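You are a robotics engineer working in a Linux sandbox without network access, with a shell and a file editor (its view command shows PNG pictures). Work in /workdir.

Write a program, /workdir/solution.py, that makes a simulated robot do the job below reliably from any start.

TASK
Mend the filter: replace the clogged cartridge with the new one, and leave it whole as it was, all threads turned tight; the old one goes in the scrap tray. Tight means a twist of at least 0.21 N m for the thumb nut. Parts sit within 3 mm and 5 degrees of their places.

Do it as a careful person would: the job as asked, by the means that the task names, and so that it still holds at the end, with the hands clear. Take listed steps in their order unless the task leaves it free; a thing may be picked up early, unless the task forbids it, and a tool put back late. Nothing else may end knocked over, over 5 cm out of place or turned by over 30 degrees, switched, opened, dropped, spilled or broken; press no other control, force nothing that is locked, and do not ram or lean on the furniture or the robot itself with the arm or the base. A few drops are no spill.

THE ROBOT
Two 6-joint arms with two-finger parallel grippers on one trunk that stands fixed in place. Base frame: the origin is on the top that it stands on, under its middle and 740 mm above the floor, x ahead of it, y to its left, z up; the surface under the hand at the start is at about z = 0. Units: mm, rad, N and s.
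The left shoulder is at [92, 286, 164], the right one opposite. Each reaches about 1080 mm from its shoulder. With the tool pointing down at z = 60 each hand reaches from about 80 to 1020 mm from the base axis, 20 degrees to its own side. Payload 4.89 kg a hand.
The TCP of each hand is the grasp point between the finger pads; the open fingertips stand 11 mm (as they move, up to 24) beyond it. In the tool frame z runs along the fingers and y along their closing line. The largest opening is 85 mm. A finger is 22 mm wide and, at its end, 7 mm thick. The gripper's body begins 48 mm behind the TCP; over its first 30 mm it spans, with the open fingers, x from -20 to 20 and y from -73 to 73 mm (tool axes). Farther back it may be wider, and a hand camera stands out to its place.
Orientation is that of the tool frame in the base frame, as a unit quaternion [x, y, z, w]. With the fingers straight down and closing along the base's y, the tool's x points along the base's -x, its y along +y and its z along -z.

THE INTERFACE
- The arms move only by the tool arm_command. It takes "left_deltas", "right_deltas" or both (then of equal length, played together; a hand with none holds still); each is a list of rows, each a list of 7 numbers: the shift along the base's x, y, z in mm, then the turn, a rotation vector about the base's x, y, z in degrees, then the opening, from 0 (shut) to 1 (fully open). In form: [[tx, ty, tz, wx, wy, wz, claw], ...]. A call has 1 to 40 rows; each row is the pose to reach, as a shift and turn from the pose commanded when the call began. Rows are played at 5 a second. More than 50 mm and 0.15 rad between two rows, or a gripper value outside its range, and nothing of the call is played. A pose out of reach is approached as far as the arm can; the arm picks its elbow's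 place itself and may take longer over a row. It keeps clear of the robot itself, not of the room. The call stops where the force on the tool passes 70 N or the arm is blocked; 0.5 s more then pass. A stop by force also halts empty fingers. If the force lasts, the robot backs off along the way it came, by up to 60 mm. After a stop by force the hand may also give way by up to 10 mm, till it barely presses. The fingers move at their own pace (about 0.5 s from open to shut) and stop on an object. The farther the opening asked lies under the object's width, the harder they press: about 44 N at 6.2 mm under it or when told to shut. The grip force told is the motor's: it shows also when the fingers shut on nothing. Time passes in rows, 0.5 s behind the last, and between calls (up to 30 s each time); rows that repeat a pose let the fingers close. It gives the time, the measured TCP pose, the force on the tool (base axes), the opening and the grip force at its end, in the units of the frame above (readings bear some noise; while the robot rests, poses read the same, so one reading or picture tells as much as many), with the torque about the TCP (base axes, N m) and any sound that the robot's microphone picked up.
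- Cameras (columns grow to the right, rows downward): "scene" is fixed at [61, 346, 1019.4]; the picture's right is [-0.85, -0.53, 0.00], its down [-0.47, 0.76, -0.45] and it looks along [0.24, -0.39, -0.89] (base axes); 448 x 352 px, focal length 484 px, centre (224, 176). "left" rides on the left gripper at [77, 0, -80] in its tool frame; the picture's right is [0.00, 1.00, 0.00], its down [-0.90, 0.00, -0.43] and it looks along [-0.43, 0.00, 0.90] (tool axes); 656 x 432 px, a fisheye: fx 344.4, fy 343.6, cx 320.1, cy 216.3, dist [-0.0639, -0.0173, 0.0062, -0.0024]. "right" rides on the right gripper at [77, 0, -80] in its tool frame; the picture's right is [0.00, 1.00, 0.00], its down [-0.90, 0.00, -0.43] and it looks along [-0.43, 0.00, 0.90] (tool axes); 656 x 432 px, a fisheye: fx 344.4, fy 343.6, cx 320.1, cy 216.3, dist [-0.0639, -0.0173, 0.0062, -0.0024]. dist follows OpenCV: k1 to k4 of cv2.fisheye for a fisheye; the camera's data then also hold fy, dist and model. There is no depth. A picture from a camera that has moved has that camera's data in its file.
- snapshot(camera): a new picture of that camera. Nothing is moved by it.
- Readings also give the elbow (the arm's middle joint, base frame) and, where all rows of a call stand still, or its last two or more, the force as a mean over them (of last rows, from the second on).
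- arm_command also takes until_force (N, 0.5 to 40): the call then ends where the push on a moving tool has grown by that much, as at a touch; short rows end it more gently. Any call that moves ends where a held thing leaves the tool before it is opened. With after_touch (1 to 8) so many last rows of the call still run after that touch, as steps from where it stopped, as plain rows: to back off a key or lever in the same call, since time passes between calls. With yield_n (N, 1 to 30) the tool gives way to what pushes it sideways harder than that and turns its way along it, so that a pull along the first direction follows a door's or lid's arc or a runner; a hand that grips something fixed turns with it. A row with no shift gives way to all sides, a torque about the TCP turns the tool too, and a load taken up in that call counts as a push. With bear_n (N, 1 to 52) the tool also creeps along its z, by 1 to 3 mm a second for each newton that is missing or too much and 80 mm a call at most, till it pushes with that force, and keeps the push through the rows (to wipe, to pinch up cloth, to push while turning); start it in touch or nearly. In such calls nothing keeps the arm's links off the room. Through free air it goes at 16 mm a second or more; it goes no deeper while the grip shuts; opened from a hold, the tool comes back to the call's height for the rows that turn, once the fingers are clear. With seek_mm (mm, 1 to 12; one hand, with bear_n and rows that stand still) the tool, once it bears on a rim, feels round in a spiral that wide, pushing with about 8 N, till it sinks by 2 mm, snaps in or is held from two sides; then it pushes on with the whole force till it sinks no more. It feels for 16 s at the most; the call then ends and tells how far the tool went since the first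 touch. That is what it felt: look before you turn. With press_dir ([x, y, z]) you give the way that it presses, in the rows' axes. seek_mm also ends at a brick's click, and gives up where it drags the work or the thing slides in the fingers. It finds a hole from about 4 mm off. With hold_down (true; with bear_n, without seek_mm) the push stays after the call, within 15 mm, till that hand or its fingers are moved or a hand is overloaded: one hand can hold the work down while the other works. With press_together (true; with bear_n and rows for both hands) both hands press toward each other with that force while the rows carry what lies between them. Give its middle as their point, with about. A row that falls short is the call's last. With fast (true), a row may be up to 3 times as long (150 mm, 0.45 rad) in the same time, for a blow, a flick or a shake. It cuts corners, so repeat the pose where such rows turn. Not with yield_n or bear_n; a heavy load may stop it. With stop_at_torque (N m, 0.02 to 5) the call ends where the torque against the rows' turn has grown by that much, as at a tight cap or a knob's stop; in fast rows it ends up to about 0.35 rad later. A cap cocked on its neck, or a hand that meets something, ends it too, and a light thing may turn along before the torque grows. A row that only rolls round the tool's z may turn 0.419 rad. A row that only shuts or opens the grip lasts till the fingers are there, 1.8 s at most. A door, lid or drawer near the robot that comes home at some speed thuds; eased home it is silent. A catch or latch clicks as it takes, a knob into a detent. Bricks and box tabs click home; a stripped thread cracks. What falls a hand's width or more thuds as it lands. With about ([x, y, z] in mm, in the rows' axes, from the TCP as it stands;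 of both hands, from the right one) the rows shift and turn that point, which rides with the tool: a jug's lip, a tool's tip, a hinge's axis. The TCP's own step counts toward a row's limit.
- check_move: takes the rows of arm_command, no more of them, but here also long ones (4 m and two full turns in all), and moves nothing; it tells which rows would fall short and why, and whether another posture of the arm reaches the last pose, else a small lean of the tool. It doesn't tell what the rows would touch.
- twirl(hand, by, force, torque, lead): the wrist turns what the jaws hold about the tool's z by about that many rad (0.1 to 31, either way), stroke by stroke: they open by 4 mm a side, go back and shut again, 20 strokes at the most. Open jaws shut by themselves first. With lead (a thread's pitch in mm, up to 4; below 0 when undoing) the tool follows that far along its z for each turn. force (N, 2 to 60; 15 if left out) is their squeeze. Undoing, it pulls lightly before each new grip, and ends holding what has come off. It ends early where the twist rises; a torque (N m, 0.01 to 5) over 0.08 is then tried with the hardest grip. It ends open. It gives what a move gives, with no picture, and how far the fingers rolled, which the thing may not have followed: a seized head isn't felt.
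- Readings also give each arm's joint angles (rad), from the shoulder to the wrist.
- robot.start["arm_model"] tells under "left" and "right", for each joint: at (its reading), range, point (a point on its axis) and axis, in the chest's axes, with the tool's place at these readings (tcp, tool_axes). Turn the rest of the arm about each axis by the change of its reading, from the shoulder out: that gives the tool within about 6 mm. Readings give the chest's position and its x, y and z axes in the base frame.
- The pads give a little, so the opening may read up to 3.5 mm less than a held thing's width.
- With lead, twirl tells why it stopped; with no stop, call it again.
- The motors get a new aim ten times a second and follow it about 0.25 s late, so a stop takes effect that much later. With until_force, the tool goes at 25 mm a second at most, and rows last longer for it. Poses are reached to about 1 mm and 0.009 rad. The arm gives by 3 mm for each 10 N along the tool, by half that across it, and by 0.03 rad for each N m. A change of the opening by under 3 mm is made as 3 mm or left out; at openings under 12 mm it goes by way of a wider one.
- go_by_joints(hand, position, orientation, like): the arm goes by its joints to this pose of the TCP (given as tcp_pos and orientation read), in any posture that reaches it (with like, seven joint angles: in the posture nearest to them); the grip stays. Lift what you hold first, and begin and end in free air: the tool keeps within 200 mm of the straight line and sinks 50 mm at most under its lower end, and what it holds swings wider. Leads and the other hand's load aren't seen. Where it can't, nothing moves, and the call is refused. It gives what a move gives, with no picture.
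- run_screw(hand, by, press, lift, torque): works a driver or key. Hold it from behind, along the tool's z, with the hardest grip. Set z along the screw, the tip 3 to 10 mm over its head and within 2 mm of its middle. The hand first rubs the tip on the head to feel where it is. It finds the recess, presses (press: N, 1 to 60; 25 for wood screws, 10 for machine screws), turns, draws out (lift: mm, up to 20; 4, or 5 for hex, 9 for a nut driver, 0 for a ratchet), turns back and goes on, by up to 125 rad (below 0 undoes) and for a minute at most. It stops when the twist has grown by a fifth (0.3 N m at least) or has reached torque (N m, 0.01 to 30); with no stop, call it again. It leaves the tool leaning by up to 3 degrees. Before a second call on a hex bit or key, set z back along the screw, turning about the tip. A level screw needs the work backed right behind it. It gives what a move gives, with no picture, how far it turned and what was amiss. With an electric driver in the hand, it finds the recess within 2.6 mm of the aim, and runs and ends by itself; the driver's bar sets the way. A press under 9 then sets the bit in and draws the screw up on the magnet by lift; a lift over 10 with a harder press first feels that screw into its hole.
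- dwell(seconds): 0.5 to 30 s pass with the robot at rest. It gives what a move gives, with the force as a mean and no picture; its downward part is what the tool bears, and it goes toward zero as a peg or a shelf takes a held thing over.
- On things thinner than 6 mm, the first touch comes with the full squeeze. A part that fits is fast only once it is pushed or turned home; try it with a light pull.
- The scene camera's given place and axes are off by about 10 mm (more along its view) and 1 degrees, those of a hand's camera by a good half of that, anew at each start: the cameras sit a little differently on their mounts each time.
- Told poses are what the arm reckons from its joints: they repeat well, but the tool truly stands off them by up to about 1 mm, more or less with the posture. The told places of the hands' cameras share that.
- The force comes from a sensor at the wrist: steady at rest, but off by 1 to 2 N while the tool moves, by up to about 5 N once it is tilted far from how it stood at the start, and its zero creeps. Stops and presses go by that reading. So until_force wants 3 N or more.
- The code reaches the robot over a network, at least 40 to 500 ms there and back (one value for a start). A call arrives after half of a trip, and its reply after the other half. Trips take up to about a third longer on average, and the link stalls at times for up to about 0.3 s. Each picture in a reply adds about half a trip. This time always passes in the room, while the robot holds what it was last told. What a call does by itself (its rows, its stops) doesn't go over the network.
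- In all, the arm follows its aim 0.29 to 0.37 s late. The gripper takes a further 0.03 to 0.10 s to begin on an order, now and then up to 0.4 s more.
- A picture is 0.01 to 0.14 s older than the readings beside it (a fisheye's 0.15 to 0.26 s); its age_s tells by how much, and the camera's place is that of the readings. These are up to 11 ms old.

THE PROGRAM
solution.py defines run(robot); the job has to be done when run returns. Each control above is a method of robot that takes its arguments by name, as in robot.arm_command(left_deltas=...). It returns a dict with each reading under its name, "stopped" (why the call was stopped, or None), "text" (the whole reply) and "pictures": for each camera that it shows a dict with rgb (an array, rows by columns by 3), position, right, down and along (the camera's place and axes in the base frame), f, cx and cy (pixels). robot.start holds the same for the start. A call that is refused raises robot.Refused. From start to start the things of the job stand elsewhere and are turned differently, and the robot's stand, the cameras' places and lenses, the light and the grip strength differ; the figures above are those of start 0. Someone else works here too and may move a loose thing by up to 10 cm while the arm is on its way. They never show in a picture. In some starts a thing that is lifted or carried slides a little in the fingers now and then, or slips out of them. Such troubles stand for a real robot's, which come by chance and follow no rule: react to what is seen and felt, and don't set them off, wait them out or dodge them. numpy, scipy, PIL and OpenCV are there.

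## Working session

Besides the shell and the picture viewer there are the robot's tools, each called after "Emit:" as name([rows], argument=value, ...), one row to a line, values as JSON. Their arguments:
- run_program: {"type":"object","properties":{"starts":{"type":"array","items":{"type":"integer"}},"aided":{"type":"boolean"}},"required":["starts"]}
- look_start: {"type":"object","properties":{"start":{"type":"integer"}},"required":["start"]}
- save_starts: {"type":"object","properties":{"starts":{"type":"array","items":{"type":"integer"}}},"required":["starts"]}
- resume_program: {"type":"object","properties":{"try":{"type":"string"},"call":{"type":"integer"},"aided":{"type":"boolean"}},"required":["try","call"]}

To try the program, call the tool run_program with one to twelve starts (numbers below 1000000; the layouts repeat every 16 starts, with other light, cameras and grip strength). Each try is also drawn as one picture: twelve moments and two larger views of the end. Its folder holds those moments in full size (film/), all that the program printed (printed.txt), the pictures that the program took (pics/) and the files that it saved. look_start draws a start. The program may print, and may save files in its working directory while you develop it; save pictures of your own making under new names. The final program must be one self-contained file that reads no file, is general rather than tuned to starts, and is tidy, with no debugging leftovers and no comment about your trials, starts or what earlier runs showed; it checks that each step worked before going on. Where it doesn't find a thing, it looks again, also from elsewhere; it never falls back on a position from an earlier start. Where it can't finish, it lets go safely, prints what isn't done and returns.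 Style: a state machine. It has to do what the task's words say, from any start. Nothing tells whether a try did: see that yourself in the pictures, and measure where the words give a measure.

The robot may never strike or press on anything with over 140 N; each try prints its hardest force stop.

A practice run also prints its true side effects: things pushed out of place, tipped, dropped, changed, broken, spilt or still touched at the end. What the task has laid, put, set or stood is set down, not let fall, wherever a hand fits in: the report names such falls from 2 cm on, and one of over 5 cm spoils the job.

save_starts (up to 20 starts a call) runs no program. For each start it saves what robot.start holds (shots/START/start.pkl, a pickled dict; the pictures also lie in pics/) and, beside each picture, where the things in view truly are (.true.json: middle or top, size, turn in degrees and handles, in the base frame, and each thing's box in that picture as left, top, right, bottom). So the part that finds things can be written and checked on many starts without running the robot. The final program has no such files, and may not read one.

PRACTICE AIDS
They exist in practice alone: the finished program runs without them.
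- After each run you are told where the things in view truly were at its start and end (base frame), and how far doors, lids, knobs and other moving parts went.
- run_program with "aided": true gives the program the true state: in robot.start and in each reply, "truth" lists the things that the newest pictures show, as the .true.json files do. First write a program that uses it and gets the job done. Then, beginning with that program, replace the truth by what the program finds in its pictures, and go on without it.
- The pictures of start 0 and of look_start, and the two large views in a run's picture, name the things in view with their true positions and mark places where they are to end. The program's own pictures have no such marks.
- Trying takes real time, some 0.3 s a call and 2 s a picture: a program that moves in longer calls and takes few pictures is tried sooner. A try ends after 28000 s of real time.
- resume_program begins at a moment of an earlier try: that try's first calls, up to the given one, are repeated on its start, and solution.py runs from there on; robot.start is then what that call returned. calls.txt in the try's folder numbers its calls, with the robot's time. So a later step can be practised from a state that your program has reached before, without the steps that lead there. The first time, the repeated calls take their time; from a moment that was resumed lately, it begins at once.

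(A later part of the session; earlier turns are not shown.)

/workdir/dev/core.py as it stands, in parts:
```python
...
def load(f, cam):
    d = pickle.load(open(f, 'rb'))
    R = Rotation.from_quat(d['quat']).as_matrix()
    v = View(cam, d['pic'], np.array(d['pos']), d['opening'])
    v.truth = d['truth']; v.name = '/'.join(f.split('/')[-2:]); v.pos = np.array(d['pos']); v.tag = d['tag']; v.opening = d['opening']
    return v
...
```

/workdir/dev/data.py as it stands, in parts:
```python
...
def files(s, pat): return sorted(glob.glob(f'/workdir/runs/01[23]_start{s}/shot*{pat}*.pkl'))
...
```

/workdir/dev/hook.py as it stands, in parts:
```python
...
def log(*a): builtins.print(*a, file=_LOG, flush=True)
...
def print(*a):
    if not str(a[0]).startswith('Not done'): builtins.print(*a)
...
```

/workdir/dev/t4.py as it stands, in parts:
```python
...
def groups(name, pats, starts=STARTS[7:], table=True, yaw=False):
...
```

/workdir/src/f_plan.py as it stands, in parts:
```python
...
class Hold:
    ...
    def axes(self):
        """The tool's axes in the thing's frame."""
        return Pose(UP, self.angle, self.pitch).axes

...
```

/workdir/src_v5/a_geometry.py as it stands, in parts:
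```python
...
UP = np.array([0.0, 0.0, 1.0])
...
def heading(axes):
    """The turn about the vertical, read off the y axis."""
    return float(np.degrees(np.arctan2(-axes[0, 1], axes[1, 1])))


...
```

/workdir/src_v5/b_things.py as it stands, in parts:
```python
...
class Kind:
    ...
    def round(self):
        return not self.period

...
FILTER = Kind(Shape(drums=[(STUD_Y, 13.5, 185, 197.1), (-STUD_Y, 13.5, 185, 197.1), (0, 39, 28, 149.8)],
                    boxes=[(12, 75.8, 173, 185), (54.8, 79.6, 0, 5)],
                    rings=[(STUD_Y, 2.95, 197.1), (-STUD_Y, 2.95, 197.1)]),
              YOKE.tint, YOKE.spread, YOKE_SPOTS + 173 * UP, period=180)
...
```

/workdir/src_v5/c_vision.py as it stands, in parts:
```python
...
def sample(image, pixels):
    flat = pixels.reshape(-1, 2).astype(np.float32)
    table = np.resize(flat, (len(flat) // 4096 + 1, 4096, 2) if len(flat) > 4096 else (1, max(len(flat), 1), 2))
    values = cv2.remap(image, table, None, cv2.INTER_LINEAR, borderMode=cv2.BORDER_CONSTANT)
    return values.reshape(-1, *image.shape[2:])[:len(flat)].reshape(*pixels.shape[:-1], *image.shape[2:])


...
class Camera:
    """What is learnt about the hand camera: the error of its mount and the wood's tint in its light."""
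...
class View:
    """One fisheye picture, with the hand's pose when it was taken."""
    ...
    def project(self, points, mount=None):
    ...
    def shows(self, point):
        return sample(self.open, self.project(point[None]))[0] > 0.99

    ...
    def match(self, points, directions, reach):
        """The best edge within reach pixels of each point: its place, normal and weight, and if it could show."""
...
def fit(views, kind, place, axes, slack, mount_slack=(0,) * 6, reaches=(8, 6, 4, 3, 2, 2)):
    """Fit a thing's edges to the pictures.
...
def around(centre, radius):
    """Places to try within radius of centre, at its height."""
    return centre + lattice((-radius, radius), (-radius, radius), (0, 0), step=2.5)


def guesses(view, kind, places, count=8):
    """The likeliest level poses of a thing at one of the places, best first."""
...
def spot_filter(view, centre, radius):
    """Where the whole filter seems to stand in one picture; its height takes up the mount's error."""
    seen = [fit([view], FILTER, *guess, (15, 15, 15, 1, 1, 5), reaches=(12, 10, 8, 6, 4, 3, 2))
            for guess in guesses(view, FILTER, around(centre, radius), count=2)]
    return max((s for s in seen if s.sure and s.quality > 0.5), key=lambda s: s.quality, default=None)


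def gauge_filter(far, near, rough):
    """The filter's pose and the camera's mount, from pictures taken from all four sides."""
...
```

```bash
cd /workdir; cat dev/runs.py dev/mont.py; cat dev/t22.py | head -30; ls dev/t*.py | xargs grep -l gauge_filter; python3 - <<'E'
import cv2,numpy as np
im=[cv2.imread(f'runs/035_start141/pics/{k:03d}_left.png') for k in (16,19,21,24)]
cv2.imwrite('/tmp/m.png',np.vstack([np.hstack(im[:2]),np.hstack(im[2:])]))
E
```

```text
from core import *
def views(run, pick=lambda m: True):
    d = f'/workdir/runs/{run}/'
    M = pickle.load(open(d + 'meta.pkl', 'rb')); files = sorted(glob.glob(d + 'pics/*_left.png'))[-len(M):]
    assert len(files) == len(M), (len(files), len(M))
    import json
    def pic(m, f): return dict(m['lens'], rgb=cv2.imread(f)[:, :, ::-1].copy())
    cam = Camera(pic(M[0], files[0]), M[0]['pos'], Rotation.from_quat(M[0]['quat']).as_matrix())
    cam.mount = pickle.load(open(d + 'gauge.pkl', 'rb'))[0]
    for m, f in list(zip(M, files))[:4]: View(cam, pic(m, f), m['pos'], m['opening'])
    out = []
    for m, f in zip(M, files):
        if pick(m):
            v = View(cam, pic(m, f), m['pos'], m['opening']); v.m = m; v.truth = m['truth']; v.file = f; out.append(v)
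    return out
def crop(v, p, half=40, scale=4):
    u = v.project(np.array(p, float)[None])[0]; im = cv2.getRectSubPix(np.ascontiguousarray(v.picture['rgb'][:, :, ::-1]), (2 * half, 2 * half), tuple(map(float, u)))
    return np.ascontiguousarray(cv2.resize(im, None, fx=scale, fy=scale, interpolation=cv2.INTER_CUBIC)[::-1, ::-1])
import sys
from PIL import Image, ImageDraw
# usage: mont.py out cols scale [rot180] files...
out, cols, scale = sys.argv[1], int(sys.argv[2]), float(sys.argv[3])
files = sys.argv[4:]
rot = False
crop=None
while files and files[0].startswith('--'):
    if files[0]=='--rot': rot=True
    elif files[0].startswith('--crop='): crop=tuple(int(v) for v in files[0][7:].split(','))
    files=files[1:]
ims=[]
for f in files:
    im=Image.open(f).convert('RGB')
    if crop: im=im.crop(crop)
    if rot: im=im.rotate(180)
    im=im.resize((int(im.width*scale),int(im.height*scale)),Image.LANCZOS)
    ImageDraw.Draw(im).text((3,3),'/'.join(f.split('/')[-3:]),fill=(255,0,255))
    ims.append(im)
w=max(i.width for i in ims); h=max(i.height for i in ims)
M=Image.new('RGB',(w*cols,h*((len(ims)+cols-1)//cols)))
for k,im in enumerate(ims): M.paste(im,((k%cols)*w,(k//cols)*h))
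M.save(out)
from runs import *
import os
KEY={'screen':('screen',SCREEN),'bell':('bell',BELL),'end cap':('cap',CAP)}
for d in sorted(glob.glob('/workdir/runs/0[123]*')):
    run=d.split('/')[-1]
    if run<'016' or not os.path.exists(d+'/gauge.pkl'): continue
    M=pickle.load(open(d+'/meta.pkl','rb')); pick=lambda m: m['state']=='locate' and m.get('tip') in (90,132) and m['thing'] in KEY
    if not any(map(pick,M)): continue
    for v in views(run,pick)[:4]:
        m=v.m; k=tipped(KEY[m['thing']][1],m['tip']); T=tr(v,KEY[m['thing']][0],m['place'])
        S=[fit([v],k,*p,(6,6,0,0,0,3)) for p in either_way(k,m['place'],spin(z=m['turn']))]
        if T: print(run,m['call'],m['thing'],'pitch',round(m['aim'][1]),'tilt',T['tilt'],[(round(apart(s.place+s.axes@((k.shape.cloud.max(0)+k.shape.cloud.min(0))/2),T['centre'])),round(float(s.quality),2),round(s.evidence)) for s in S])
dev/t12.py
```

View /tmp/m.png

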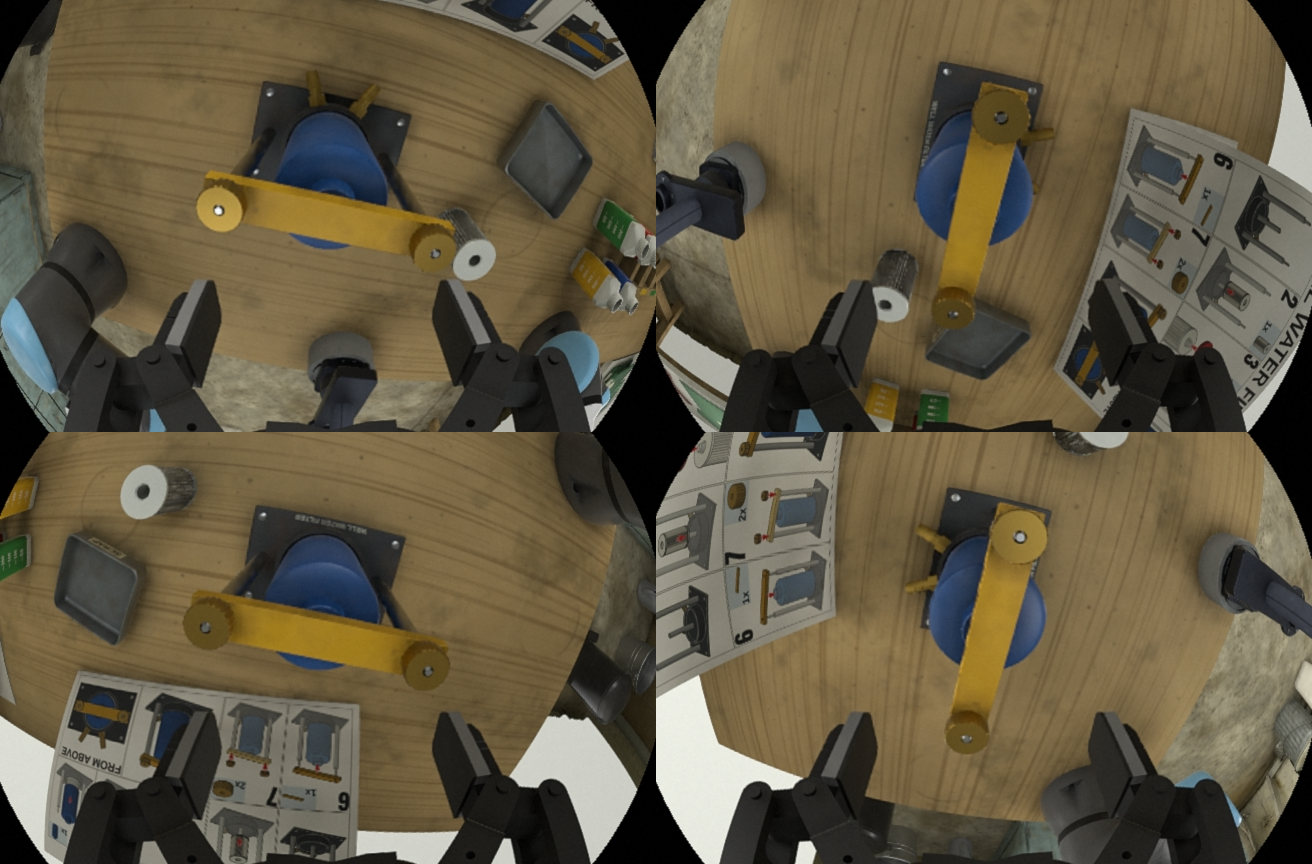

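```bash
cd /workdir/dev; cat core.py; cat t12.py; cat > t23.py <<'E'
from core import *
import sys
d = f'/workdir/runs/{sys.argv[1]}/'
M = pickle.load(open(d + 'meta.pkl', 'rb')); files = sorted(glob.glob(d + 'pics/*_left.png'))[-len(M):]
def pic(m, f): return dict(m['lens'], rgb=cv2.imread(f)[:, :, ::-1].copy())
for first in range(0, 24, 8):
    cam = Camera(pic(M[0], files[0]), M[0]['pos'], Rotation.from_quat(M[0]['quat']).as_matrix())
    far = [View(cam, pic(m, f), m['pos'], m['opening']) for m, f in list(zip(M, files))[first:first+4]]
    seen = [spot_filter(view, view.tcp * [1, 1, 0], 330) for view in far]
    print('far', [s and (s.place.round(1), round(s.quality, 2), round(s.tinted, 2)) for s in seen])
    rough = max(filter(None, seen), key=lambda s: s.quality)
    near = [View(cam, pic(m, f), m['pos'], m['opening']) for m, f in list(zip(M, files))[first+4:first+8]]
    for view in near:
        S = [fit([view], FILTER, *guess, (15, 15, 15, 1, 1, 5), reaches=(12, 10, 8, 6, 4, 3, 2)) for guess in guesses(view, FILTER, around(rough.place*[1,1,0], 45), count=2)]
        print('  near', [(s.place.round(1), round(heading(s.axes),1), round(s.quality, 2), round(s.tinted, 2)) for s in S])
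    w = gauge_filter([view for view in far if view.shows(rough.place + 185 * UP)], near, rough)
    print(w and (w.place, w.quality, w.mount), cam.woods[-1])
E
python3 t23.py 035_start141
```

```text
import glob, sys, pickle
_src = ''.join(open(f).read() for f in sorted(glob.glob('/workdir/src/[a-z]_*.py')))
exec(compile(_src, 'core_src', 'exec'), globals())
import time
np.set_printoptions(suppress=True, linewidth=200)
STARTS = [f'012_start{s}' for s in range(1, 7)] + [f'013_start{s}' for s in range(6, 16)]
def ffiles(s, pat=''): return sorted(glob.glob(f'/workdir/runs/{s}/shot*{pat}*.pkl'))
def load(f, cam):
    d = pickle.load(open(f, 'rb'))
    R = Rotation.from_quat(d['quat']).as_matrix()
    v = View(cam, d['pic'], np.array(d['pos']), d['opening'])
    v.truth = d['truth']; v.name = '/'.join(f.split('/')[-2:]); v.pos = np.array(d['pos']); v.tag = d['tag']; v.opening = d['opening']
    return v
def tr(v, name, near=None):
    t = [t for t in v.truth if name in t['name'] and 'centre' in t]
    if near is not None: t.sort(key=lambda t: np.linalg.norm(np.array(t['centre']) - near))
    return t[0] if t else None
def draw(v, shape=None, p=None, R=None, scale=2, crop=True, mask=False, pad=15):
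    im = np.ascontiguousarray(v.picture['rgb'][:, :, ::-1]).copy()
    if mask: im[v.open < .5] = im[v.open < .5] // 2 + np.array([0, 60, 0], np.uint8)
    im = cv2.resize(im, None, fx=scale, fy=scale, interpolation=cv2.INTER_CUBIC)
    if shape is not None:
        P, T = shape.edges((v.eye() - p) @ R)
        uv = (v.project(p + P @ R.T) + .5) * scale - .5
        for u in uv: cv2.circle(im, (int(round(u[0])), int(round(u[1]))), 1 if scale > 2 else 0, (0, 255, 0), -1)
        if crop:
            lo = np.maximum(uv.min(0) - pad * scale, 0).astype(int); hi = (uv.max(0) + pad * scale).astype(int)
            if im[lo[1]:hi[1], lo[0]:hi[0]].size: im = im[lo[1]:hi[1], lo[0]:hi[0]]
    return np.ascontiguousarray(im[::-1, ::-1])
def sheet(out, ims, cols, size=None):
    if size: ims = [cv2.resize(i, None, fx=min(size[0] / i.shape[1], size[1] / i.shape[0]), fy=min(size[0] / i.shape[1], size[1] / i.shape[0]), interpolation=cv2.INTER_AREA) for i in ims]
    h = max(i.shape[0] for i in ims); w = max(i.shape[1] for i in ims)
    ims = [np.pad(i, ((0, h - i.shape[0]), (0, w - i.shape[1]), (0, 0))) for i in ims]
    while len(ims) % cols: ims.append(np.zeros_like(ims[0]))
    cv2.imwrite(out, np.vstack([np.hstack(ims[i:i + cols]) for i in range(0, len(ims), cols)]))
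NAMES = {'nut': NUT, 'yoke': YOKE, 'bell': BELL, 'screen': SCREEN, 'cap': CAP, 'new cart': NEW, 'clogged': CLOGGED, 'tray': TRAY}

def camera(s):
    st = pickle.load(open(f'/workdir/shots/{int(s.split("start")[1])}/start.pkl', 'rb'))
    return Camera(st['pictures']['left'], np.array(st['left_tcp_pos']), Rotation.from_quat(st['left_orientation']).as_matrix())
from core import *
M = {}; ims = []
for s in STARTS:
    cam = camera(s); sv = [load(f, cam) for f in ffiles(s, 'survey')]; cv = [load(f, cam) for f in ffiles(s, 'calib')][-4:]
    t = time.time()
    seen = [spot_filter(v, np.array([320, 100, 0.]), 400) for v in sv]
    x = max(filter(None, seen), key=lambda s: s.quality)
    y = gauge_filter([v for v, k in zip(sv, seen) if k], cv, x); cam.mount = y.mount
    t1 = time.time() - t
    T = Table()
    for v in sv + cv: T.carve(v)
    print(s, round(t1, 1), round(time.time() - t - t1, 1), [k and round(k.quality, 2) for k in seen], x.place.round(1), '|', y.place[:2].round(2), round(heading(y.axes), 2), round(y.quality, 2), y.mount.round(1))
    M[s] = (y.mount, y.place, y.axes)
    pts = [y.place + FRAME.cloud @ y.axes.T]
    for name in ('new cart', 'tray'):
        k = NAMES[name]; z = max((q for v in sv for q in search(v, k, np.array([320, 50, 0.]), 400)), key=lambda q: q.quality * q.tinted); pts.append(z.place + k.shape.cloud @ z.axes.T)
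        e = apart(z.place, [tr(u, name) for u in sv if tr(u, name)][0]['centre'])
        if e > 5: print('   WRONG', name, e)
    for p in pts: T.explain(p)
    im = cv2.applyColorMap((T.ground / 270 * 255).astype(np.uint8), cv2.COLORMAP_JET); im[T.ground == 0] = 255; im[T.stamp(np.vstack(pts)) > 0] = (90, 90, 90)
    im = cv2.resize(im[::-1, ::-1], None, fx=1.6, fy=1.6, interpolation=cv2.INTER_NEAREST); cv2.putText(im, s, (3, 14), 0, .5, (255, 255, 255), 1); ims.append(im)
pickle.dump(M, open('mounts.pkl', 'wb'))
sheet('/workdir/pics/v.png', ims, 4)
far [(array([313.7,  99.8,  -9.6]), np.float64(0.76), np.float32(0.95)), (array([313.4,  99.1, -10.2]), np.float64(0.73), np.float32(0.86)), (array([313.5,  98.6,  -8.8]), np.float64(0.72), np.float32(0.86)), (array([314.4,  98.2,  -7.4]), np.float64(0.73), np.float32(0.78))]
  near [(array([306.1,  90.9,  -9.8]), -0.1, np.float64(0.69), np.float32(0.45)), (array([306.1,  62.1, -10.9]), 0.1, np.float64(0.21), np.float32(0.44))]
  near [(array([314.3,  91.7,  -9.5]), 0.1, np.float64(0.77), np.float32(0.95)), (array([314.2, 124.4,  -8.1]), -0.1, np.float64(0.2), np.float32(0.69))]
  near [(array([313.8,  99.8,  -9.7]), -0.1, np.float64(0.7), np.float32(0.84)), (array([313.2, 128.9,   3.4]), -0.1, np.float64(0.14), np.float32(0.72))]
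  near [(array([305.4,  99.2,  -9.5]), 0.0, np.float64(0.73), np.float32(0.83)), (array([305.2,  99.2,  -9.4]), -0.2, np.float64(0.42), np.float32(0.8))]
None [ 0.15951061 -0.384381  ]
far [(array([314.9,  96.2,  -9.9]), np.float64(0.74), np.float32(0.91)), (array([314.8,  94.9, -10. ]), np.float64(0.73), np.float32(0.96)), (array([315.1,  94.6,  -8.3]), np.float64(0.72), np.float32(0.94)), None]
  near [(array([306.1,  91. ,  -9.8]), -0.0, np.float64(0.71), np.float32(0.43)), (array([306.3,  60.5,  -8.6]), 0.1, np.float64(0.22), np.float32(0.42))]
  near [(array([314.3,  91.6,  -9.3]), 0.0, np.float64(0.78), np.float32(0.95)), (array([314.1, 121.5,  -8.3]), 0.0, np.float64(0.2), np.float32(0.8))]
  near [(array([313.7,  99.8,  -9.8]), -0.1, np.float64(0.69), np.float32(0.85)), (array([313.8, 128.3, -10.2]), -0.1, np.float64(0.14), np.float32(0.68))]
  near [(array([305.5,  99.1,  -9.3]), -0.0, np.float64(0.71), np.float32(0.85)), (array([305.3,  99.3,  -7.7]), -0.1, np.float64(0.4), np.float32(0.8))]
None [ 0.15994185 -0.3856997 ]
far [None, (array([309.4, 100.8, -10.5]), np.float64(0.69), np.float32(0.96)), (array([309.6, 100.2,  -9.5]), np.float64(0.73), np.float32(0.91)), (array([309.8,  98.2,  -8.4]), np.float64(0.71), np.float32(0.84))]
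  near [(array([306. ,  90.9,  -9.8]), -0.0, np.float64(0.68), np.float32(0.47)), (array([306. ,  62.5,  -8.4]), 0.1, np.float64(0.2), np.float32(0.44))]
  near [(array([314.1,  91.5,  -9.5]), 0.0, np.float64(0.76), np.float32(0.95)), (array([314. , 123.9,  -7.6]), 0.0, np.float64(0.21), np.float32(0.65))]
  near [(array([313.5,  99.7,  -9.8]), -0.1, np.float64(0.69), np.float32(0.85)), (array([312.8,  96.3,   3.6]), 0.0, np.float64(0.38), np.float32(0.87))]
  near [(array([305.5,  99. ,  -9.3]), 0.0, np.float64(0.75), np.float32(0.86)), (array([305.3,  99.1,  -8.8]), -0.1, np.float64(0.42), np.float32(0.83))]
None [ 0.1603604 -0.3868838]
```

```bash
cd /workdir/dev; cat > t24.py <<'E'
from core import *
import os
rows = []
for d in sorted(glob.glob('/workdir/runs/0[1-9]*')):
    run = d.split('/')[-1]
    if run < '016' or not os.path.exists(d + '/meta.pkl'): continue
    try: M = pickle.load(open(d + '/meta.pkl', 'rb'))
    except Exception: continue
    files = sorted(glob.glob(d + '/pics/*_left.png'))[-len(M):]
    if len(M) < 8 or M[4]['state'] != 'gauge' or len(files) != len(M): continue
    def pic(m, f): return dict(m['lens'], rgb=cv2.imread(f)[:, :, ::-1].copy())
    cam = Camera(pic(M[0], files[0]), M[0]['pos'], Rotation.from_quat(M[0]['quat']).as_matrix())
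    V = [View(cam, pic(m, f), m['pos'], m['opening']) for m, f in list(zip(M, files))[:8]]
    out = []
    for v in V[4:]:
        S = [fit([v], FILTER, *guess, (15, 15, 15, 1, 1, 5), reaches=(12, 10, 8, 6, 4, 3, 2)) for guess in guesses(v, FILTER, around(v.tcp*[1,1,0], 45), count=1)]
        if not S: out.append(None); continue
        s = S[0]; t = np.median(sample(v.tint, v.project(s.place + FILTER.spots @ s.axes.T)), axis=0)
        out.append(f'q{s.quality:.2f} t{s.tinted:.2f} {t[0]:.2f},{t[1]:.2f}')
    print(run, np.median(cam.woods, axis=0).round(2), out, flush=True)
E
python3 t24.py | sort -t_ -k2 -u
```

```text
021_start0 [ 0.18 -0.4 ] ['q0.70 t0.85 0.07,-0.63', 'q0.76 t0.96 0.07,-0.74', 'q0.66 t0.95 0.07,-0.75', 'q0.79 t0.94 0.08,-0.77']
022_start0 [ 0.18 -0.4 ] ['q0.71 t0.89 0.06,-0.65', 'q0.75 t0.96 0.07,-0.73', 'q0.67 t0.95 0.07,-0.75', 'q0.79 t0.94 0.08,-0.77']
019_start1 [ 0.16 -0.39] ['q0.66 t0.74 0.08,-0.58', 'q0.76 t0.96 0.09,-0.76', 'q0.70 t0.90 0.07,-0.66', 'q0.73 t0.92 0.09,-0.78']
024_start1 [ 0.16 -0.39] ['q0.67 t0.72 0.08,-0.57', 'q0.75 t0.96 0.09,-0.75', 'q0.69 t0.88 0.08,-0.82', 'q0.72 t0.92 0.09,-0.76']
024_start10 [ 0.16 -0.37] ['q0.71 t0.71 0.06,-0.58', 'q0.74 t0.94 0.07,-0.69', 'q0.73 t0.85 0.08,-0.85', 'q0.70 t0.88 0.08,-0.69']
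016_start101 [ 0.17 -0.4 ] ['q0.69 t0.65 0.07,-0.55', 'q0.77 t0.96 0.08,-0.73', 'q0.66 t0.94 0.09,-0.78', 'q0.77 t0.88 0.09,-0.82']
016_start109 [ 0.14 -0.41] ['q0.68 t0.80 0.07,-0.61', 'q0.74 t0.97 0.08,-0.75', 'q0.72 t0.82 0.08,-0.87', 'q0.79 t0.87 0.09,-0.82']
020_start109 [ 0.14 -0.41] ['q0.68 t0.80 0.07,-0.61', 'q0.75 t0.94 0.08,-0.77', 'q0.73 t0.95 0.08,-0.77', 'q0.80 t0.87 0.08,-0.82']
034_start11 [ 0.19 -0.39] ['q0.69 t0.80 0.07,-0.60', 'q0.72 t0.96 0.08,-0.73', 'q0.71 t0.75 0.07,-0.89', 'q0.75 t0.93 0.08,-0.75']
016_start112 [ 0.25 -0.44] ['q0.72 t0.88 0.07,-0.64', 'q0.81 t0.92 0.09,-0.80', 'q0.72 t0.89 0.08,-0.66', 'q0.74 t0.93 0.09,-0.75']
016_start113 [ 0.17 -0.38] ['q0.67 t0.79 0.07,-0.60', 'q0.72 t0.96 0.08,-0.73', 'q0.65 t0.95 0.08,-0.76', 'q0.76 t0.94 0.08,-0.77']
016_start114 [ 0.16 -0.39] ['q0.70 t0.79 0.07,-0.60', 'q0.76 t0.96 0.08,-0.73', 'q0.72 t0.86 0.08,-0.85', 'q0.79 t0.93 0.08,-0.76']
016_start115 [ 0.18 -0.4 ] ['q0.69 t0.75 0.07,-0.59', 'q0.79 t0.95 0.08,-0.75', 'q0.69 t0.91 0.08,-0.67', 'q0.77 t0.85 0.09,-0.82']
016_start116 [ 0.14 -0.4 ] ['q0.69 t0.62 0.07,-0.53', 'q0.73 t0.97 0.08,-0.70', 'q0.69 t0.96 0.08,-0.71', 'q0.73 t0.92 0.08,-0.75']
016_start117 [ 0.16 -0.39] ['q0.68 t0.74 0.07,-0.57', 'q0.73 t0.94 0.08,-0.71', 'q0.67 t0.95 0.08,-0.75', 'q0.74 t0.90 0.08,-0.79']
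016_start118 [ 0.19 -0.41] ['q0.69 t0.91 0.07,-0.67', 'q0.72 t0.96 0.08,-0.74', 'q0.70 t0.96 0.08,-0.74', 'q0.74 t0.93 0.08,-0.76']
020_start118 [ 0.19 -0.41] ['q0.70 t0.89 0.07,-0.66', 'q0.71 t0.94 0.08,-0.70', 'q0.69 t0.95 0.08,-0.75', 'q0.76 t0.94 0.08,-0.74']
016_start119 [ 0.19 -0.4 ] ['q0.68 t0.92 0.07,-0.70', 'q0.69 t0.96 0.08,-0.75', 'q0.65 t0.77 0.10,-0.89', 'q0.72 t0.90 0.08,-0.82']
021_start12 [ 0.15 -0.4 ] ['q0.68 t0.57 0.07,-0.52', 'q0.76 t0.96 0.08,-0.72', 'q0.69 t0.87 0.08,-0.65', 'q0.74 t0.90 0.09,-0.75']
034_start12 [ 0.15 -0.4 ] ['q0.69 t0.69 0.07,-0.55', 'q0.77 t0.96 0.08,-0.72', 'q0.69 t0.92 0.08,-0.69', 'q0.75 t0.90 0.09,-0.73']
016_start120 [ 0.12 -0.3 ] ['q0.70 t0.68 0.07,-0.55', 'q0.76 t0.95 0.07,-0.69', 'q0.66 t0.88 0.09,-0.83', 'q0.76 t0.92 0.07,-0.75']
016_start121 [ 0.18 -0.37] ['q0.65 t0.74 0.08,-0.59', 'q0.72 t0.95 0.09,-0.74', 'q0.67 t0.87 0.09,-0.84', 'q0.75 t0.91 0.09,-0.76']
020_start122 [ 0.17 -0.4 ] ['q0.70 t0.86 0.07,-0.64', 'q0.75 t0.96 0.08,-0.73', 'q0.72 t0.85 0.08,-0.85', 'q0.74 t0.91 0.08,-0.79']
020_start123 [ 0.16 -0.4 ] ['q0.74 t0.84 0.07,-0.63', 'q0.82 t0.96 0.08,-0.75', 'q0.73 t0.91 0.08,-0.80', 'q0.74 t0.91 0.07,-0.75']
020_start124 [ 0.17 -0.37] ['q0.69 t0.85 0.07,-0.62', 'q0.75 t0.95 0.08,-0.78', 'q0.70 t0.90 0.08,-0.83', 'q0.80 t0.93 0.08,-0.78']
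020_start125 [ 0.18 -0.44] ['q0.72 t0.75 0.07,-0.60', 'q0.76 t0.95 0.08,-0.77', 'q0.73 t0.79 0.07,-0.88', 'q0.76 t0.89 0.08,-0.81']
020_start126 [ 0.15 -0.38] ['q0.67 t0.79 0.07,-0.61', 'q0.72 t0.96 0.07,-0.73', 'q0.69 t0.83 0.07,-0.64', 'q0.70 t0.92 0.08,-0.76']
020_start127 [ 0.17 -0.42] ['q0.63 t0.92 0.08,-0.68', 'q0.60 t0.93 0.08,-0.80', 'q0.61 t0.92 0.08,-0.74', 'q0.62 t0.88 0.09,-0.81']
020_start128 [ 0.17 -0.4 ] ['q0.70 t0.81 0.07,-0.61', 'q0.76 t0.97 0.08,-0.72', 'q0.71 t0.94 0.08,-0.72', 'q0.78 t0.92 0.08,-0.78']
020_start129 [ 0.16 -0.36] ['q0.66 t0.61 0.06,-0.53', 'q0.73 t0.94 0.08,-0.78', 'q0.68 t0.96 0.08,-0.76', 'q0.70 t0.91 0.08,-0.71']
019_start13 [ 0.2  -0.37] ['q0.71 t0.81 0.07,-0.62', 'q0.78 t0.97 0.07,-0.74', 'q0.70 t0.94 0.08,-0.70', 'q0.74 t0.92 0.08,-0.80']
018_start13 [ 0.2  -0.37] ['q0.71 t0.82 0.06,-0.61', 'q0.78 t0.97 0.07,-0.73', 'q0.69 t0.94 0.07,-0.70', 'q0.74 t0.92 0.07,-0.79']
024_start13 [ 0.2  -0.38] ['q0.72 t0.79 0.07,-0.60', 'q0.77 t0.97 0.07,-0.73', 'q0.70 t0.93 0.07,-0.70', 'q0.74 t0.91 0.07,-0.79']
020_start130 [ 0.14 -0.42] ['q0.71 t0.53 0.07,-0.50', 'q0.80 t0.97 0.08,-0.73', 'q0.70 t0.88 0.08,-0.84', 'q0.75 t0.91 0.08,-0.78']
020_start131 [ 0.19 -0.34] ['q0.68 t0.78 0.07,-0.59', 'q0.78 t0.96 0.07,-0.71', 'q0.68 t0.89 0.08,-0.82', 'q0.77 t0.93 0.08,-0.77']
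035_start132 [ 0.18 -0.44] ['q0.71 t0.94 0.08,-0.69', 'q0.74 t0.95 0.09,-0.73', 'q0.74 t0.81 0.07,-0.62', 'q0.82 t0.82 0.09,-0.85']
035_start133 [ 0.19 -0.4 ] ['q0.70 t0.86 0.07,-0.63', 'q0.79 t0.96 0.08,-0.74', 'q0.73 t0.77 0.08,-0.88', 'q0.74 t0.87 0.08,-0.78']
035_start134 [ 0.15 -0.38] ['q0.69 t0.89 0.07,-0.65', 'q0.76 t0.96 0.08,-0.74', 'q0.69 t0.87 0.08,-0.85', 'q0.79 t0.92 0.08,-0.78']
035_start135 [ 0.18 -0.39] ['q0.66 t0.80 0.08,-0.61', 'q0.72 t0.90 0.09,-0.81', 'q0.66 t0.70 0.09,-0.57', 'q0.71 t0.91 0.10,-0.76']
035_start136 [ 0.17 -0.35] ['q0.67 t0.70 0.07,-0.57', 'q0.57 t0.94 0.07,-0.68', 'q0.71 t0.94 0.07,-0.70', 'q0.46 t0.92 0.08,-0.74']
035_start137 [ 0.15 -0.43] ['q0.62 t0.75 0.08,-0.58', 'q0.72 t0.94 0.09,-0.79', 'q0.66 t0.80 0.07,-0.61', 'q0.72 t0.95 0.09,-0.77']
035_start138 [ 0.14 -0.38] ['q0.70 t0.83 0.07,-0.62', 'q0.76 t0.96 0.08,-0.70', 'q0.71 t0.88 0.07,-0.66', 'q0.78 t0.89 0.08,-0.81']
035_start139 [ 0.13 -0.38] ['q0.67 t0.77 0.07,-0.60', 'q0.70 t0.93 0.09,-0.78', 'q0.70 t0.95 0.07,-0.74', 'q0.73 t0.90 0.09,-0.80']
022_start14 [ 0.15 -0.41] ['q0.64 t0.68 0.08,-0.56', 'q0.61 t0.95 0.08,-0.78', 'q0.67 t0.71 0.09,-0.92', 'q0.62 t0.89 0.09,-0.71']
034_start14 [ 0.15 -0.41] ['q0.66 t0.79 0.07,-0.60', 'q0.67 t0.95 0.08,-0.79', 'q0.67 t0.70 0.08,-0.92', 'q0.62 t0.89 0.09,-0.72']
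035_start140 [ 0.14 -0.39] ['q0.69 t0.88 0.07,-0.65', 'q0.79 t0.96 0.07,-0.72', 'q0.67 t0.95 0.08,-0.73', 'q0.74 t0.89 0.08,-0.82']
035_start141 [ 0.16 -0.4 ] ['q0.69 t0.45 0.06,-0.46', 'q0.77 t0.95 0.08,-0.76', 'q0.70 t0.84 0.08,-0.85', 'q0.73 t0.83 0.08,-0.65']
035_start142 [ 0.1  -0.35] ['q0.68 t0.55 0.07,-0.51', 'q0.77 t0.89 0.10,-0.79', 'q0.69 t0.94 0.09,-0.74', 'q0.69 t0.78 0.09,-0.62']
035_start143 [ 0.15 -0.38] ['q0.73 t0.89 0.07,-0.65', 'q0.70 t0.96 0.07,-0.75', 'q0.73 t0.91 0.07,-0.81', 'q0.70 t0.92 0.07,-0.73']
024_start15 [ 0.17 -0.42] ['q0.69 t0.76 0.07,-0.59', 'q0.73 t0.95 0.07,-0.78', 'q0.71 t0.96 0.07,-0.74', 'q0.71 t0.91 0.07,-0.74']
034_start2 [ 0.18 -0.41] ['q0.70 t0.71 0.07,-0.57', 'q0.80 t0.94 0.08,-0.77', 'q0.70 t0.96 0.08,-0.74', 'q0.79 t0.94 0.08,-0.76']
018_start2 [ 0.18 -0.42] ['q0.69 t0.69 0.07,-0.55', 'q0.80 t0.94 0.08,-0.78', 'q0.71 t0.78 0.08,-0.89', 'q0.78 t0.93 0.08,-0.75']
017_start2 [ 0.18 -0.42] ['q0.71 t0.70 0.07,-0.56', 'q0.79 t0.96 0.09,-0.76', 'q0.70 t0.79 0.08,-0.88', 'q0.77 t0.93 0.08,-0.77']
021_start3 [ 0.21 -0.39] ['q0.68 t0.52 0.06,-0.50', 'q0.82 t0.97 0.08,-0.73', 'q0.71 t0.86 0.07,-0.85', 'q0.77 t0.92 0.08,-0.78']
022_start3 [ 0.21 -0.4 ] ['q0.69 t0.65 0.07,-0.54', 'q0.82 t0.97 0.08,-0.72', 'q0.71 t0.86 0.07,-0.85', 'q0.78 t0.91 0.08,-0.80']
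022_start4 [ 0.15 -0.39] ['q0.66 t0.57 0.08,-0.51', 'q0.75 t0.95 0.09,-0.71', 'q0.69 t0.94 0.08,-0.73', 'q0.72 t0.88 0.09,-0.70']
021_start4 [ 0.15 -0.39] ['q0.66 t0.61 0.08,-0.52', 'q0.74 t0.94 0.09,-0.70', 'q0.68 t0.94 0.08,-0.71', 'q0.70 t0.85 0.09,-0.66']
024_start5 [ 0.14 -0.38] ['q0.62 t0.82 0.08,-0.62', 'q0.65 t0.96 0.08,-0.75', 'q0.66 t0.82 0.08,-0.86', 'q0.70 t0.87 0.10,-0.83']
021_start5 [ 0.14 -0.38] ['q0.62 t0.87 0.08,-0.65', 'q0.65 t0.96 0.09,-0.76', 'q0.67 t0.81 0.08,-0.87', 'q0.70 t0.86 0.10,-0.83']
034_start6 [ 0.17 -0.39] ['q0.72 t0.83 0.07,-0.61', 'q0.80 t0.97 0.08,-0.73', 'q0.72 t0.84 0.08,-0.85', 'q0.75 t0.91 0.08,-0.78']
017_start7 [ 0.14 -0.37] ['q0.72 t0.75 0.07,-0.58', 'q0.78 t0.96 0.08,-0.72', 'q0.70 t0.93 0.08,-0.81', 'q0.81 t0.93 0.08,-0.76']
018_start7 [ 0.14 -0.37] ['q0.73 t0.84 0.07,-0.61', 'q0.78 t0.96 0.08,-0.72', 'q0.72 t0.86 0.08,-0.86', 'q0.80 t0.93 0.08,-0.77']
022_start7 [ 0.15 -0.37] ['q0.73 t0.89 0.07,-0.63', 'q0.78 t0.97 0.08,-0.74', 'q0.70 t0.93 0.08,-0.81', 'q0.82 t0.93 0.08,-0.76']
034_start8 [ 0.18 -0.46] ['q0.68 t0.85 0.08,-0.63', 'q0.77 t0.95 0.09,-0.73', 'q0.71 t0.96 0.07,-0.75', 'q0.74 t0.91 0.10,-0.73']
019_start8 [ 0.18 -0.46] ['q0.69 t0.84 0.08,-0.62', 'q0.75 t0.94 0.10,-0.73', 'q0.69 t0.88 0.09,-0.65', 'q0.76 t0.89 0.09,-0.81']
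024_start9 [ 0.14 -0.37] ['q0.69 t0.63 0.07,-0.53', 'q0.78 t0.94 0.08,-0.70', 'q0.74 t0.79 0.08,-0.88', 'q0.79 t0.91 0.07,-0.73']
021_start9 [ 0.14 -0.37] ['q0.69 t0.66 0.07,-0.55', 'q0.79 t0.96 0.08,-0.70', 'q0.71 t0.90 0.08,-0.82', 'q0.77 t0.91 0.08,-0.74']
022_start9 [ 0.14 -0.37] ['q0.70 t0.79 0.07,-0.60', 'q0.78 t0.96 0.08,-0.70', 'q0.70 t0.90 0.08,-0.82', 'q0.75 t0.91 0.08,-0.73']
```

```bash
cd /workdir; python3 - <<'E'
import re,glob,collections,numpy as np
D=collections.defaultdict(list)
for f in sorted(glob.glob('runs/0*/log.txt')):
    run=f.split('/')[1]
    if run<'018': continue
    st=None
    for l in open(f):
        if l[0].isupper(): st=l.split()[0]
        m=re.match(r'\s+fit#(\d+) (\D+?) \[\s*(\S+)\s+(\S+)\s+(\S+?)\s*\] .* q (\S+) tint (\S+) TRUE \[(\S+), (\S+)\] z(\S+) tilt (\d+)',l)
        if m and st in('LOCATE','GRIP','CARRY','PUT_DOWN'):
            x,y,z,q,t,tx,ty,tz,tilt=map(float,m.groups()[2:])
            if np.hypot(x-tx,y-ty)<3 and tilt<3 and abs(z-tz)<4: D[st,m[2]].append((q,t,run,m[1]))
for k in sorted(D):
    a=np.array([d[:2] for d in D[k]])
    print(k,len(a),'q',np.percentile(a[:,0],[0,1,5,50]).round(2),'t',np.percentile(a[:,1],[0,1,5,50]).round(2), min(D[k],key=lambda d:d[1])[2:], min(D[k])[2:])
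E
```

```text
('CARRY', 'bell') 205 q [0.42 0.46 0.5  0.56] t [0.28 0.37 0.67 0.75] ('021_start12', '201') ('035_start143', '243')
('CARRY', 'cap') 166 q [0.41 0.44 0.45 0.5 ] t [0.39 0.4  0.44 0.64] ('020_start122', '165') ('020_start126', '224')
('CARRY', 'clogged') 86 q [0.46 0.5  0.53 0.62] t [0.04 0.07 0.12 0.44] ('035_start137', '227') ('020_start127', '194')
('CARRY', 'new cart') 80 q [0.56 0.56 0.59 0.66] t [0.92 0.93 0.96 0.99] ('035_start132', '206') ('020_start127', '214')
('CARRY', 'nut') 322 q [0.51 0.54 0.55 0.66] t [0.03 0.29 0.66 0.91] ('021_start3', '415') ('021_start3', '432')
('CARRY', 'screen') 181 q [0.39 0.42 0.46 0.61] t [0.42 0.48 0.49 0.65] ('034_start8', '355') ('034_start2', '494')
('CARRY', 'tray') 40 q [0.59 0.6  0.62 0.68] t [0.86 0.87 0.91 0.94] ('035_start132', '186') ('035_start142', '184')
('CARRY', 'yoke') 166 q [0.56 0.59 0.65 0.79] t [0.28 0.28 0.35 0.82] ('018_start13', '112') ('034_start6', '436')
('GRIP', 'bell') 113 q [0.39 0.4  0.43 0.48] t [0.64 0.65 0.67 0.76] ('035_start139', '120') ('020_start127', '129')
('GRIP', 'cap') 95 q [0.43 0.44 0.47 0.55] t [0.54 0.59 0.66 0.86] ('020_start122', '220') ('020_start127', '169')
('GRIP', 'clogged') 48 q [0.34 0.35 0.36 0.45] t [0.15 0.15 0.16 0.52] ('020_start109', '294') ('035_start137', '222')
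('GRIP', 'new cart') 53 q [0.35 0.42 0.5  0.58] t [0.91 0.94 0.96 0.98] ('034_start12', '338') ('024_start15', '216')
('GRIP', 'nut') 178 q [0.42 0.43 0.47 0.6 ] t [0.59 0.64 0.75 0.92] ('024_start13', '83') ('020_start127', '24')
('GRIP', 'screen') 107 q [0.44 0.5  0.5  0.56] t [0.67 0.67 0.7  0.9 ] ('022_start14', '144') ('020_start127', '265')
('GRIP', 'yoke') 87 q [0.66 0.66 0.66 0.76] t [0.39 0.4  0.43 0.89] ('035_start140', '356') ('035_start142', '101')
('LOCATE', 'bell') 396 q [0.55 0.58 0.61 0.65] t [0.52 0.56 0.6  0.79] ('020_start122', '257') ('020_start127', '297')
('LOCATE', 'cap') 362 q [0.56 0.6  0.62 0.68] t [0.76 0.78 0.87 0.95] ('020_start122', '172') ('020_start127', '166')
('LOCATE', 'clogged') 251 q [0.41 0.44 0.46 0.66] t [0.25 0.43 0.58 0.84] ('035_start138', '456') ('035_start142', '176')
('LOCATE', 'new cart') 182 q [0.62 0.66 0.69 0.74] t [0.94 0.97 0.98 0.99] ('034_start12', '335') ('024_start15', '213')
('LOCATE', 'nut') 872 q [0.39 0.45 0.49 0.62] t [0.84 0.87 0.92 0.98] ('020_start125', '296') ('020_start127', '69')
('LOCATE', 'screen') 386 q [0.51 0.52 0.55 0.62] t [0.51 0.55 0.86 0.98] ('022_start4', '226') ('024_start5', '377')
('LOCATE', 'yoke') 346 q [0.74 0.78 0.81 0.87] t [0.46 0.49 0.57 0.95] ('019_start13', '118') ('021_start5', '336')
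('PUT_DOWN', 'bell') 204 q [0.4  0.43 0.46 0.52] t [0.17 0.33 0.7  0.77] ('021_start12', '204') ('020_start127', '293')
('PUT_DOWN', 'cap') 166 q [0.34 0.36 0.43 0.53] t [0.34 0.36 0.43 0.6 ] ('020_start122', '168') ('020_start131', '228')
('PUT_DOWN', 'clogged') 86 q [0.43 0.44 0.49 0.59] t [0.03 0.03 0.07 0.27] ('020_start126', '188') ('035_start135', '188')
('PUT_DOWN', 'new cart') 80 q [0.51 0.52 0.52 0.61] t [0.95 0.95 0.96 0.98] ('035_start132', '209') ('034_start12', '329')
('PUT_DOWN', 'nut') 330 q [0.45 0.45 0.49 0.62] t [0.02 0.22 0.69 0.91] ('019_start1', '547') ('024_start5', '90')
('PUT_DOWN', 'screen') 176 q [0.29 0.31 0.46 0.56] t [0.19 0.24 0.28 0.6 ] ('021_start0', '352') ('034_start8', '358')
('PUT_DOWN', 'yoke') 174 q [0.57 0.6  0.64 0.77] t [0.27 0.27 0.33 0.76] ('018_start13', '115') ('020_start123', '287')
```

```bash
cd /workdir; python3 - <<'E'
import re,glob,collections,numpy as np
for f in sorted(glob.glob('runs/0*/log.txt')):
    run=f.split('/')[1]
    if run<'018': continue
    st=None
    for l in open(f):
        if l[0].isupper(): st=l.split()[0]; head=l.split(' t=')[0]
        m=re.match(r'\s+fit#(\d+) (.+?) \[\s*(\S+)\s+(\S+)\s+(\S+?)\s*\] .* q (\S+) tint (\S+) (.*)',l)
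        if m and st=='LOCATE' and float(m[6])>0.4 and 0.1<float(m[7])<=0.5: print(run,head,l.strip()[:150])
E
```

```text
018_start13 LOCATE yoke/TABLE fit#119 yoke [368.  247.4   0. ] h 90 d=[ 0.  -0.6  0. ] lean 0.0 q 0.88 tint 0.47 TRUE [368.0, 248.0] z0.0 tilt 0 yaw 0.0
018_start13 LOCATE yoke/TABLE fit#119 yoke [368.1 247.4  -0.3] h 90 d=[ 0.1  0.  -0.3] lean 0.2 q 0.90 tint 0.47 TRUE [368.0, 248.0] z0.0 tilt 0 yaw 0.0
018_start13 LOCATE bell/TABLE fit#244 90 [588.4 316.1   0. ] h 180 d=[0.4 0.1 0. ] lean 0.0 q 0.62 tint 0.45 TRUE [622.0, 316.0] z-17.0 tilt 90 yaw -90.0
018_start13 LOCATE bell/TABLE fit#244 90 [587.9 316.    0.6] h 180 d=[-0.5 -0.1  0.6] lean 0.3 q 0.66 tint 0.45 TRUE [622.0, 316.0] z-17.0 tilt 90 yaw -90.0
019_start1 LOCATE left thumb nut/SEAT fit#525 90 [352.3 243.9   0. ] h 91 d=[ 0.3 -0.1  0. ] lean 0.0 q 0.51 tint 0.48 TRUE [352.0, 244.0] z-6.0 tilt 90 yaw 0.0
019_start1 LOCATE left thumb nut/SEAT fit#525 90 [352.3 244.2   0.3] h 91 d=[0.  0.2 0.3] lean 0.3 q 0.54 tint 0.48 TRUE [352.0, 244.0] z-6.0 tilt 90 yaw 0.0
019_start13 LOCATE yoke/TABLE fit#118 yoke [349.  255.5   0. ] h 75 d=[ 1.  -0.5  0. ] lean 0.0 q 0.87 tint 0.46 TRUE [349.0, 256.0] z0.0 tilt 0 yaw -15.0
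019_start13 LOCATE yoke/TABLE fit#118 yoke [349.  255.6   0. ] h 75 d=[0. 0. 0.] lean 0.3 q 0.88 tint 0.46 TRUE [349.0, 256.0] z0.0 tilt 0 yaw -15.0
020_start131 LOCATE screen/SEAT fit#391 screen [452.5  21.4   5. ] h -120 d=[ 0.3 -0.   1.1] lean 0.2 q 0.47 tint 0.50 TRUE [452.0, 26.0] z0.0 tilt 180 yaw 172.0
035_start137 LOCATE clogged cartridge/TRAY fit#234 clogged [ 439.3 -223.     4. ] h 45 d=[ 1.  -0.2  0. ] lean 0.0 q 0.59 tint 0.50 TRUE [438.0, -223.0] z4.0 tilt 0 yaw -91.0
035_start137 LOCATE clogged cartridge/TRAY fit#242 clogged [ 440.3 -223.7    0. ] h -15 d=[0.7 0.2 0. ] lean 0.0 q 0.55 tint 0.41 TRUE [438.0, -223.0] z4.0 tilt 0 yaw -91.0
035_start137 LOCATE clogged cartridge/TRAY fit#242 clogged [ 439.9 -223.5    2.4] h -15 d=[-0.4  0.2  2.4] lean 0.6 q 0.65 tint 0.41 TRUE [438.0, -223.0] z4.0 tilt 0 yaw -91.0
035_start138 LOCATE clogged cartridge/TRAY fit#194 clogged [ 398.5 -222.5    4. ] h 45 d=[ 0.4 -0.2  0. ] lean 0.0 q 0.63 tint 0.50 TRUE [397.0, -223.0] z4.0 tilt 0 yaw -90.0
035_start138 LOCATE clogged cartridge/TRAY fit#194 clogged [ 398.9 -222.3    3.3] h 45 d=[ 0.4  0.2 -0.7] lean 0.2 q 0.67 tint 0.50 TRUE [397.0, -223.0] z4.0 tilt 0 yaw -90.0
035_start138 LOCATE clogged cartridge/TRAY fit#448 clogged [ 398.7 -222.6    4. ] h 45 d=[ 0.2 -0.2  0. ] lean 0.0 q 0.58 tint 0.43 TRUE [397.0, -223.0] z4.0 tilt 0 yaw -90.0
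035_start138 LOCATE clogged cartridge/TRAY fit#448 clogged [ 399.2 -222.4    3. ] h 45 d=[ 0.5  0.2 -1. ] lean 0.3 q 0.64 tint 0.43 TRUE [397.0, -223.0] z4.0 tilt 0 yaw -90.0
035_start138 LOCATE clogged cartridge/TRAY fit#456 clogged [ 400.3 -223.6    0. ] h -15 d=[1. 0. 0.] lean 0.0 q 0.59 tint 0.26 TRUE [397.0, -223.0] z4.0 tilt 0 yaw -90.0
035_start138 LOCATE clogged cartridge/TRAY fit#456 clogged [ 399.7 -223.4    1.9] h -15 d=[-0.7  0.2  1.9] lean 0.1 q 0.68 tint 0.25 TRUE [397.0, -223.0] z4.0 tilt 0 yaw -90.0
035_start142 LOCATE clogged cartridge/TRAY fit#482 clogged [386.5 -23.3   3.2] h -15 d=[ 0.4 -0.1 -0.8] lean 0.4 q 0.66 tint 0.50 TRUE [386.0, -23.0] z4.0 tilt 0 yaw -75.0
```

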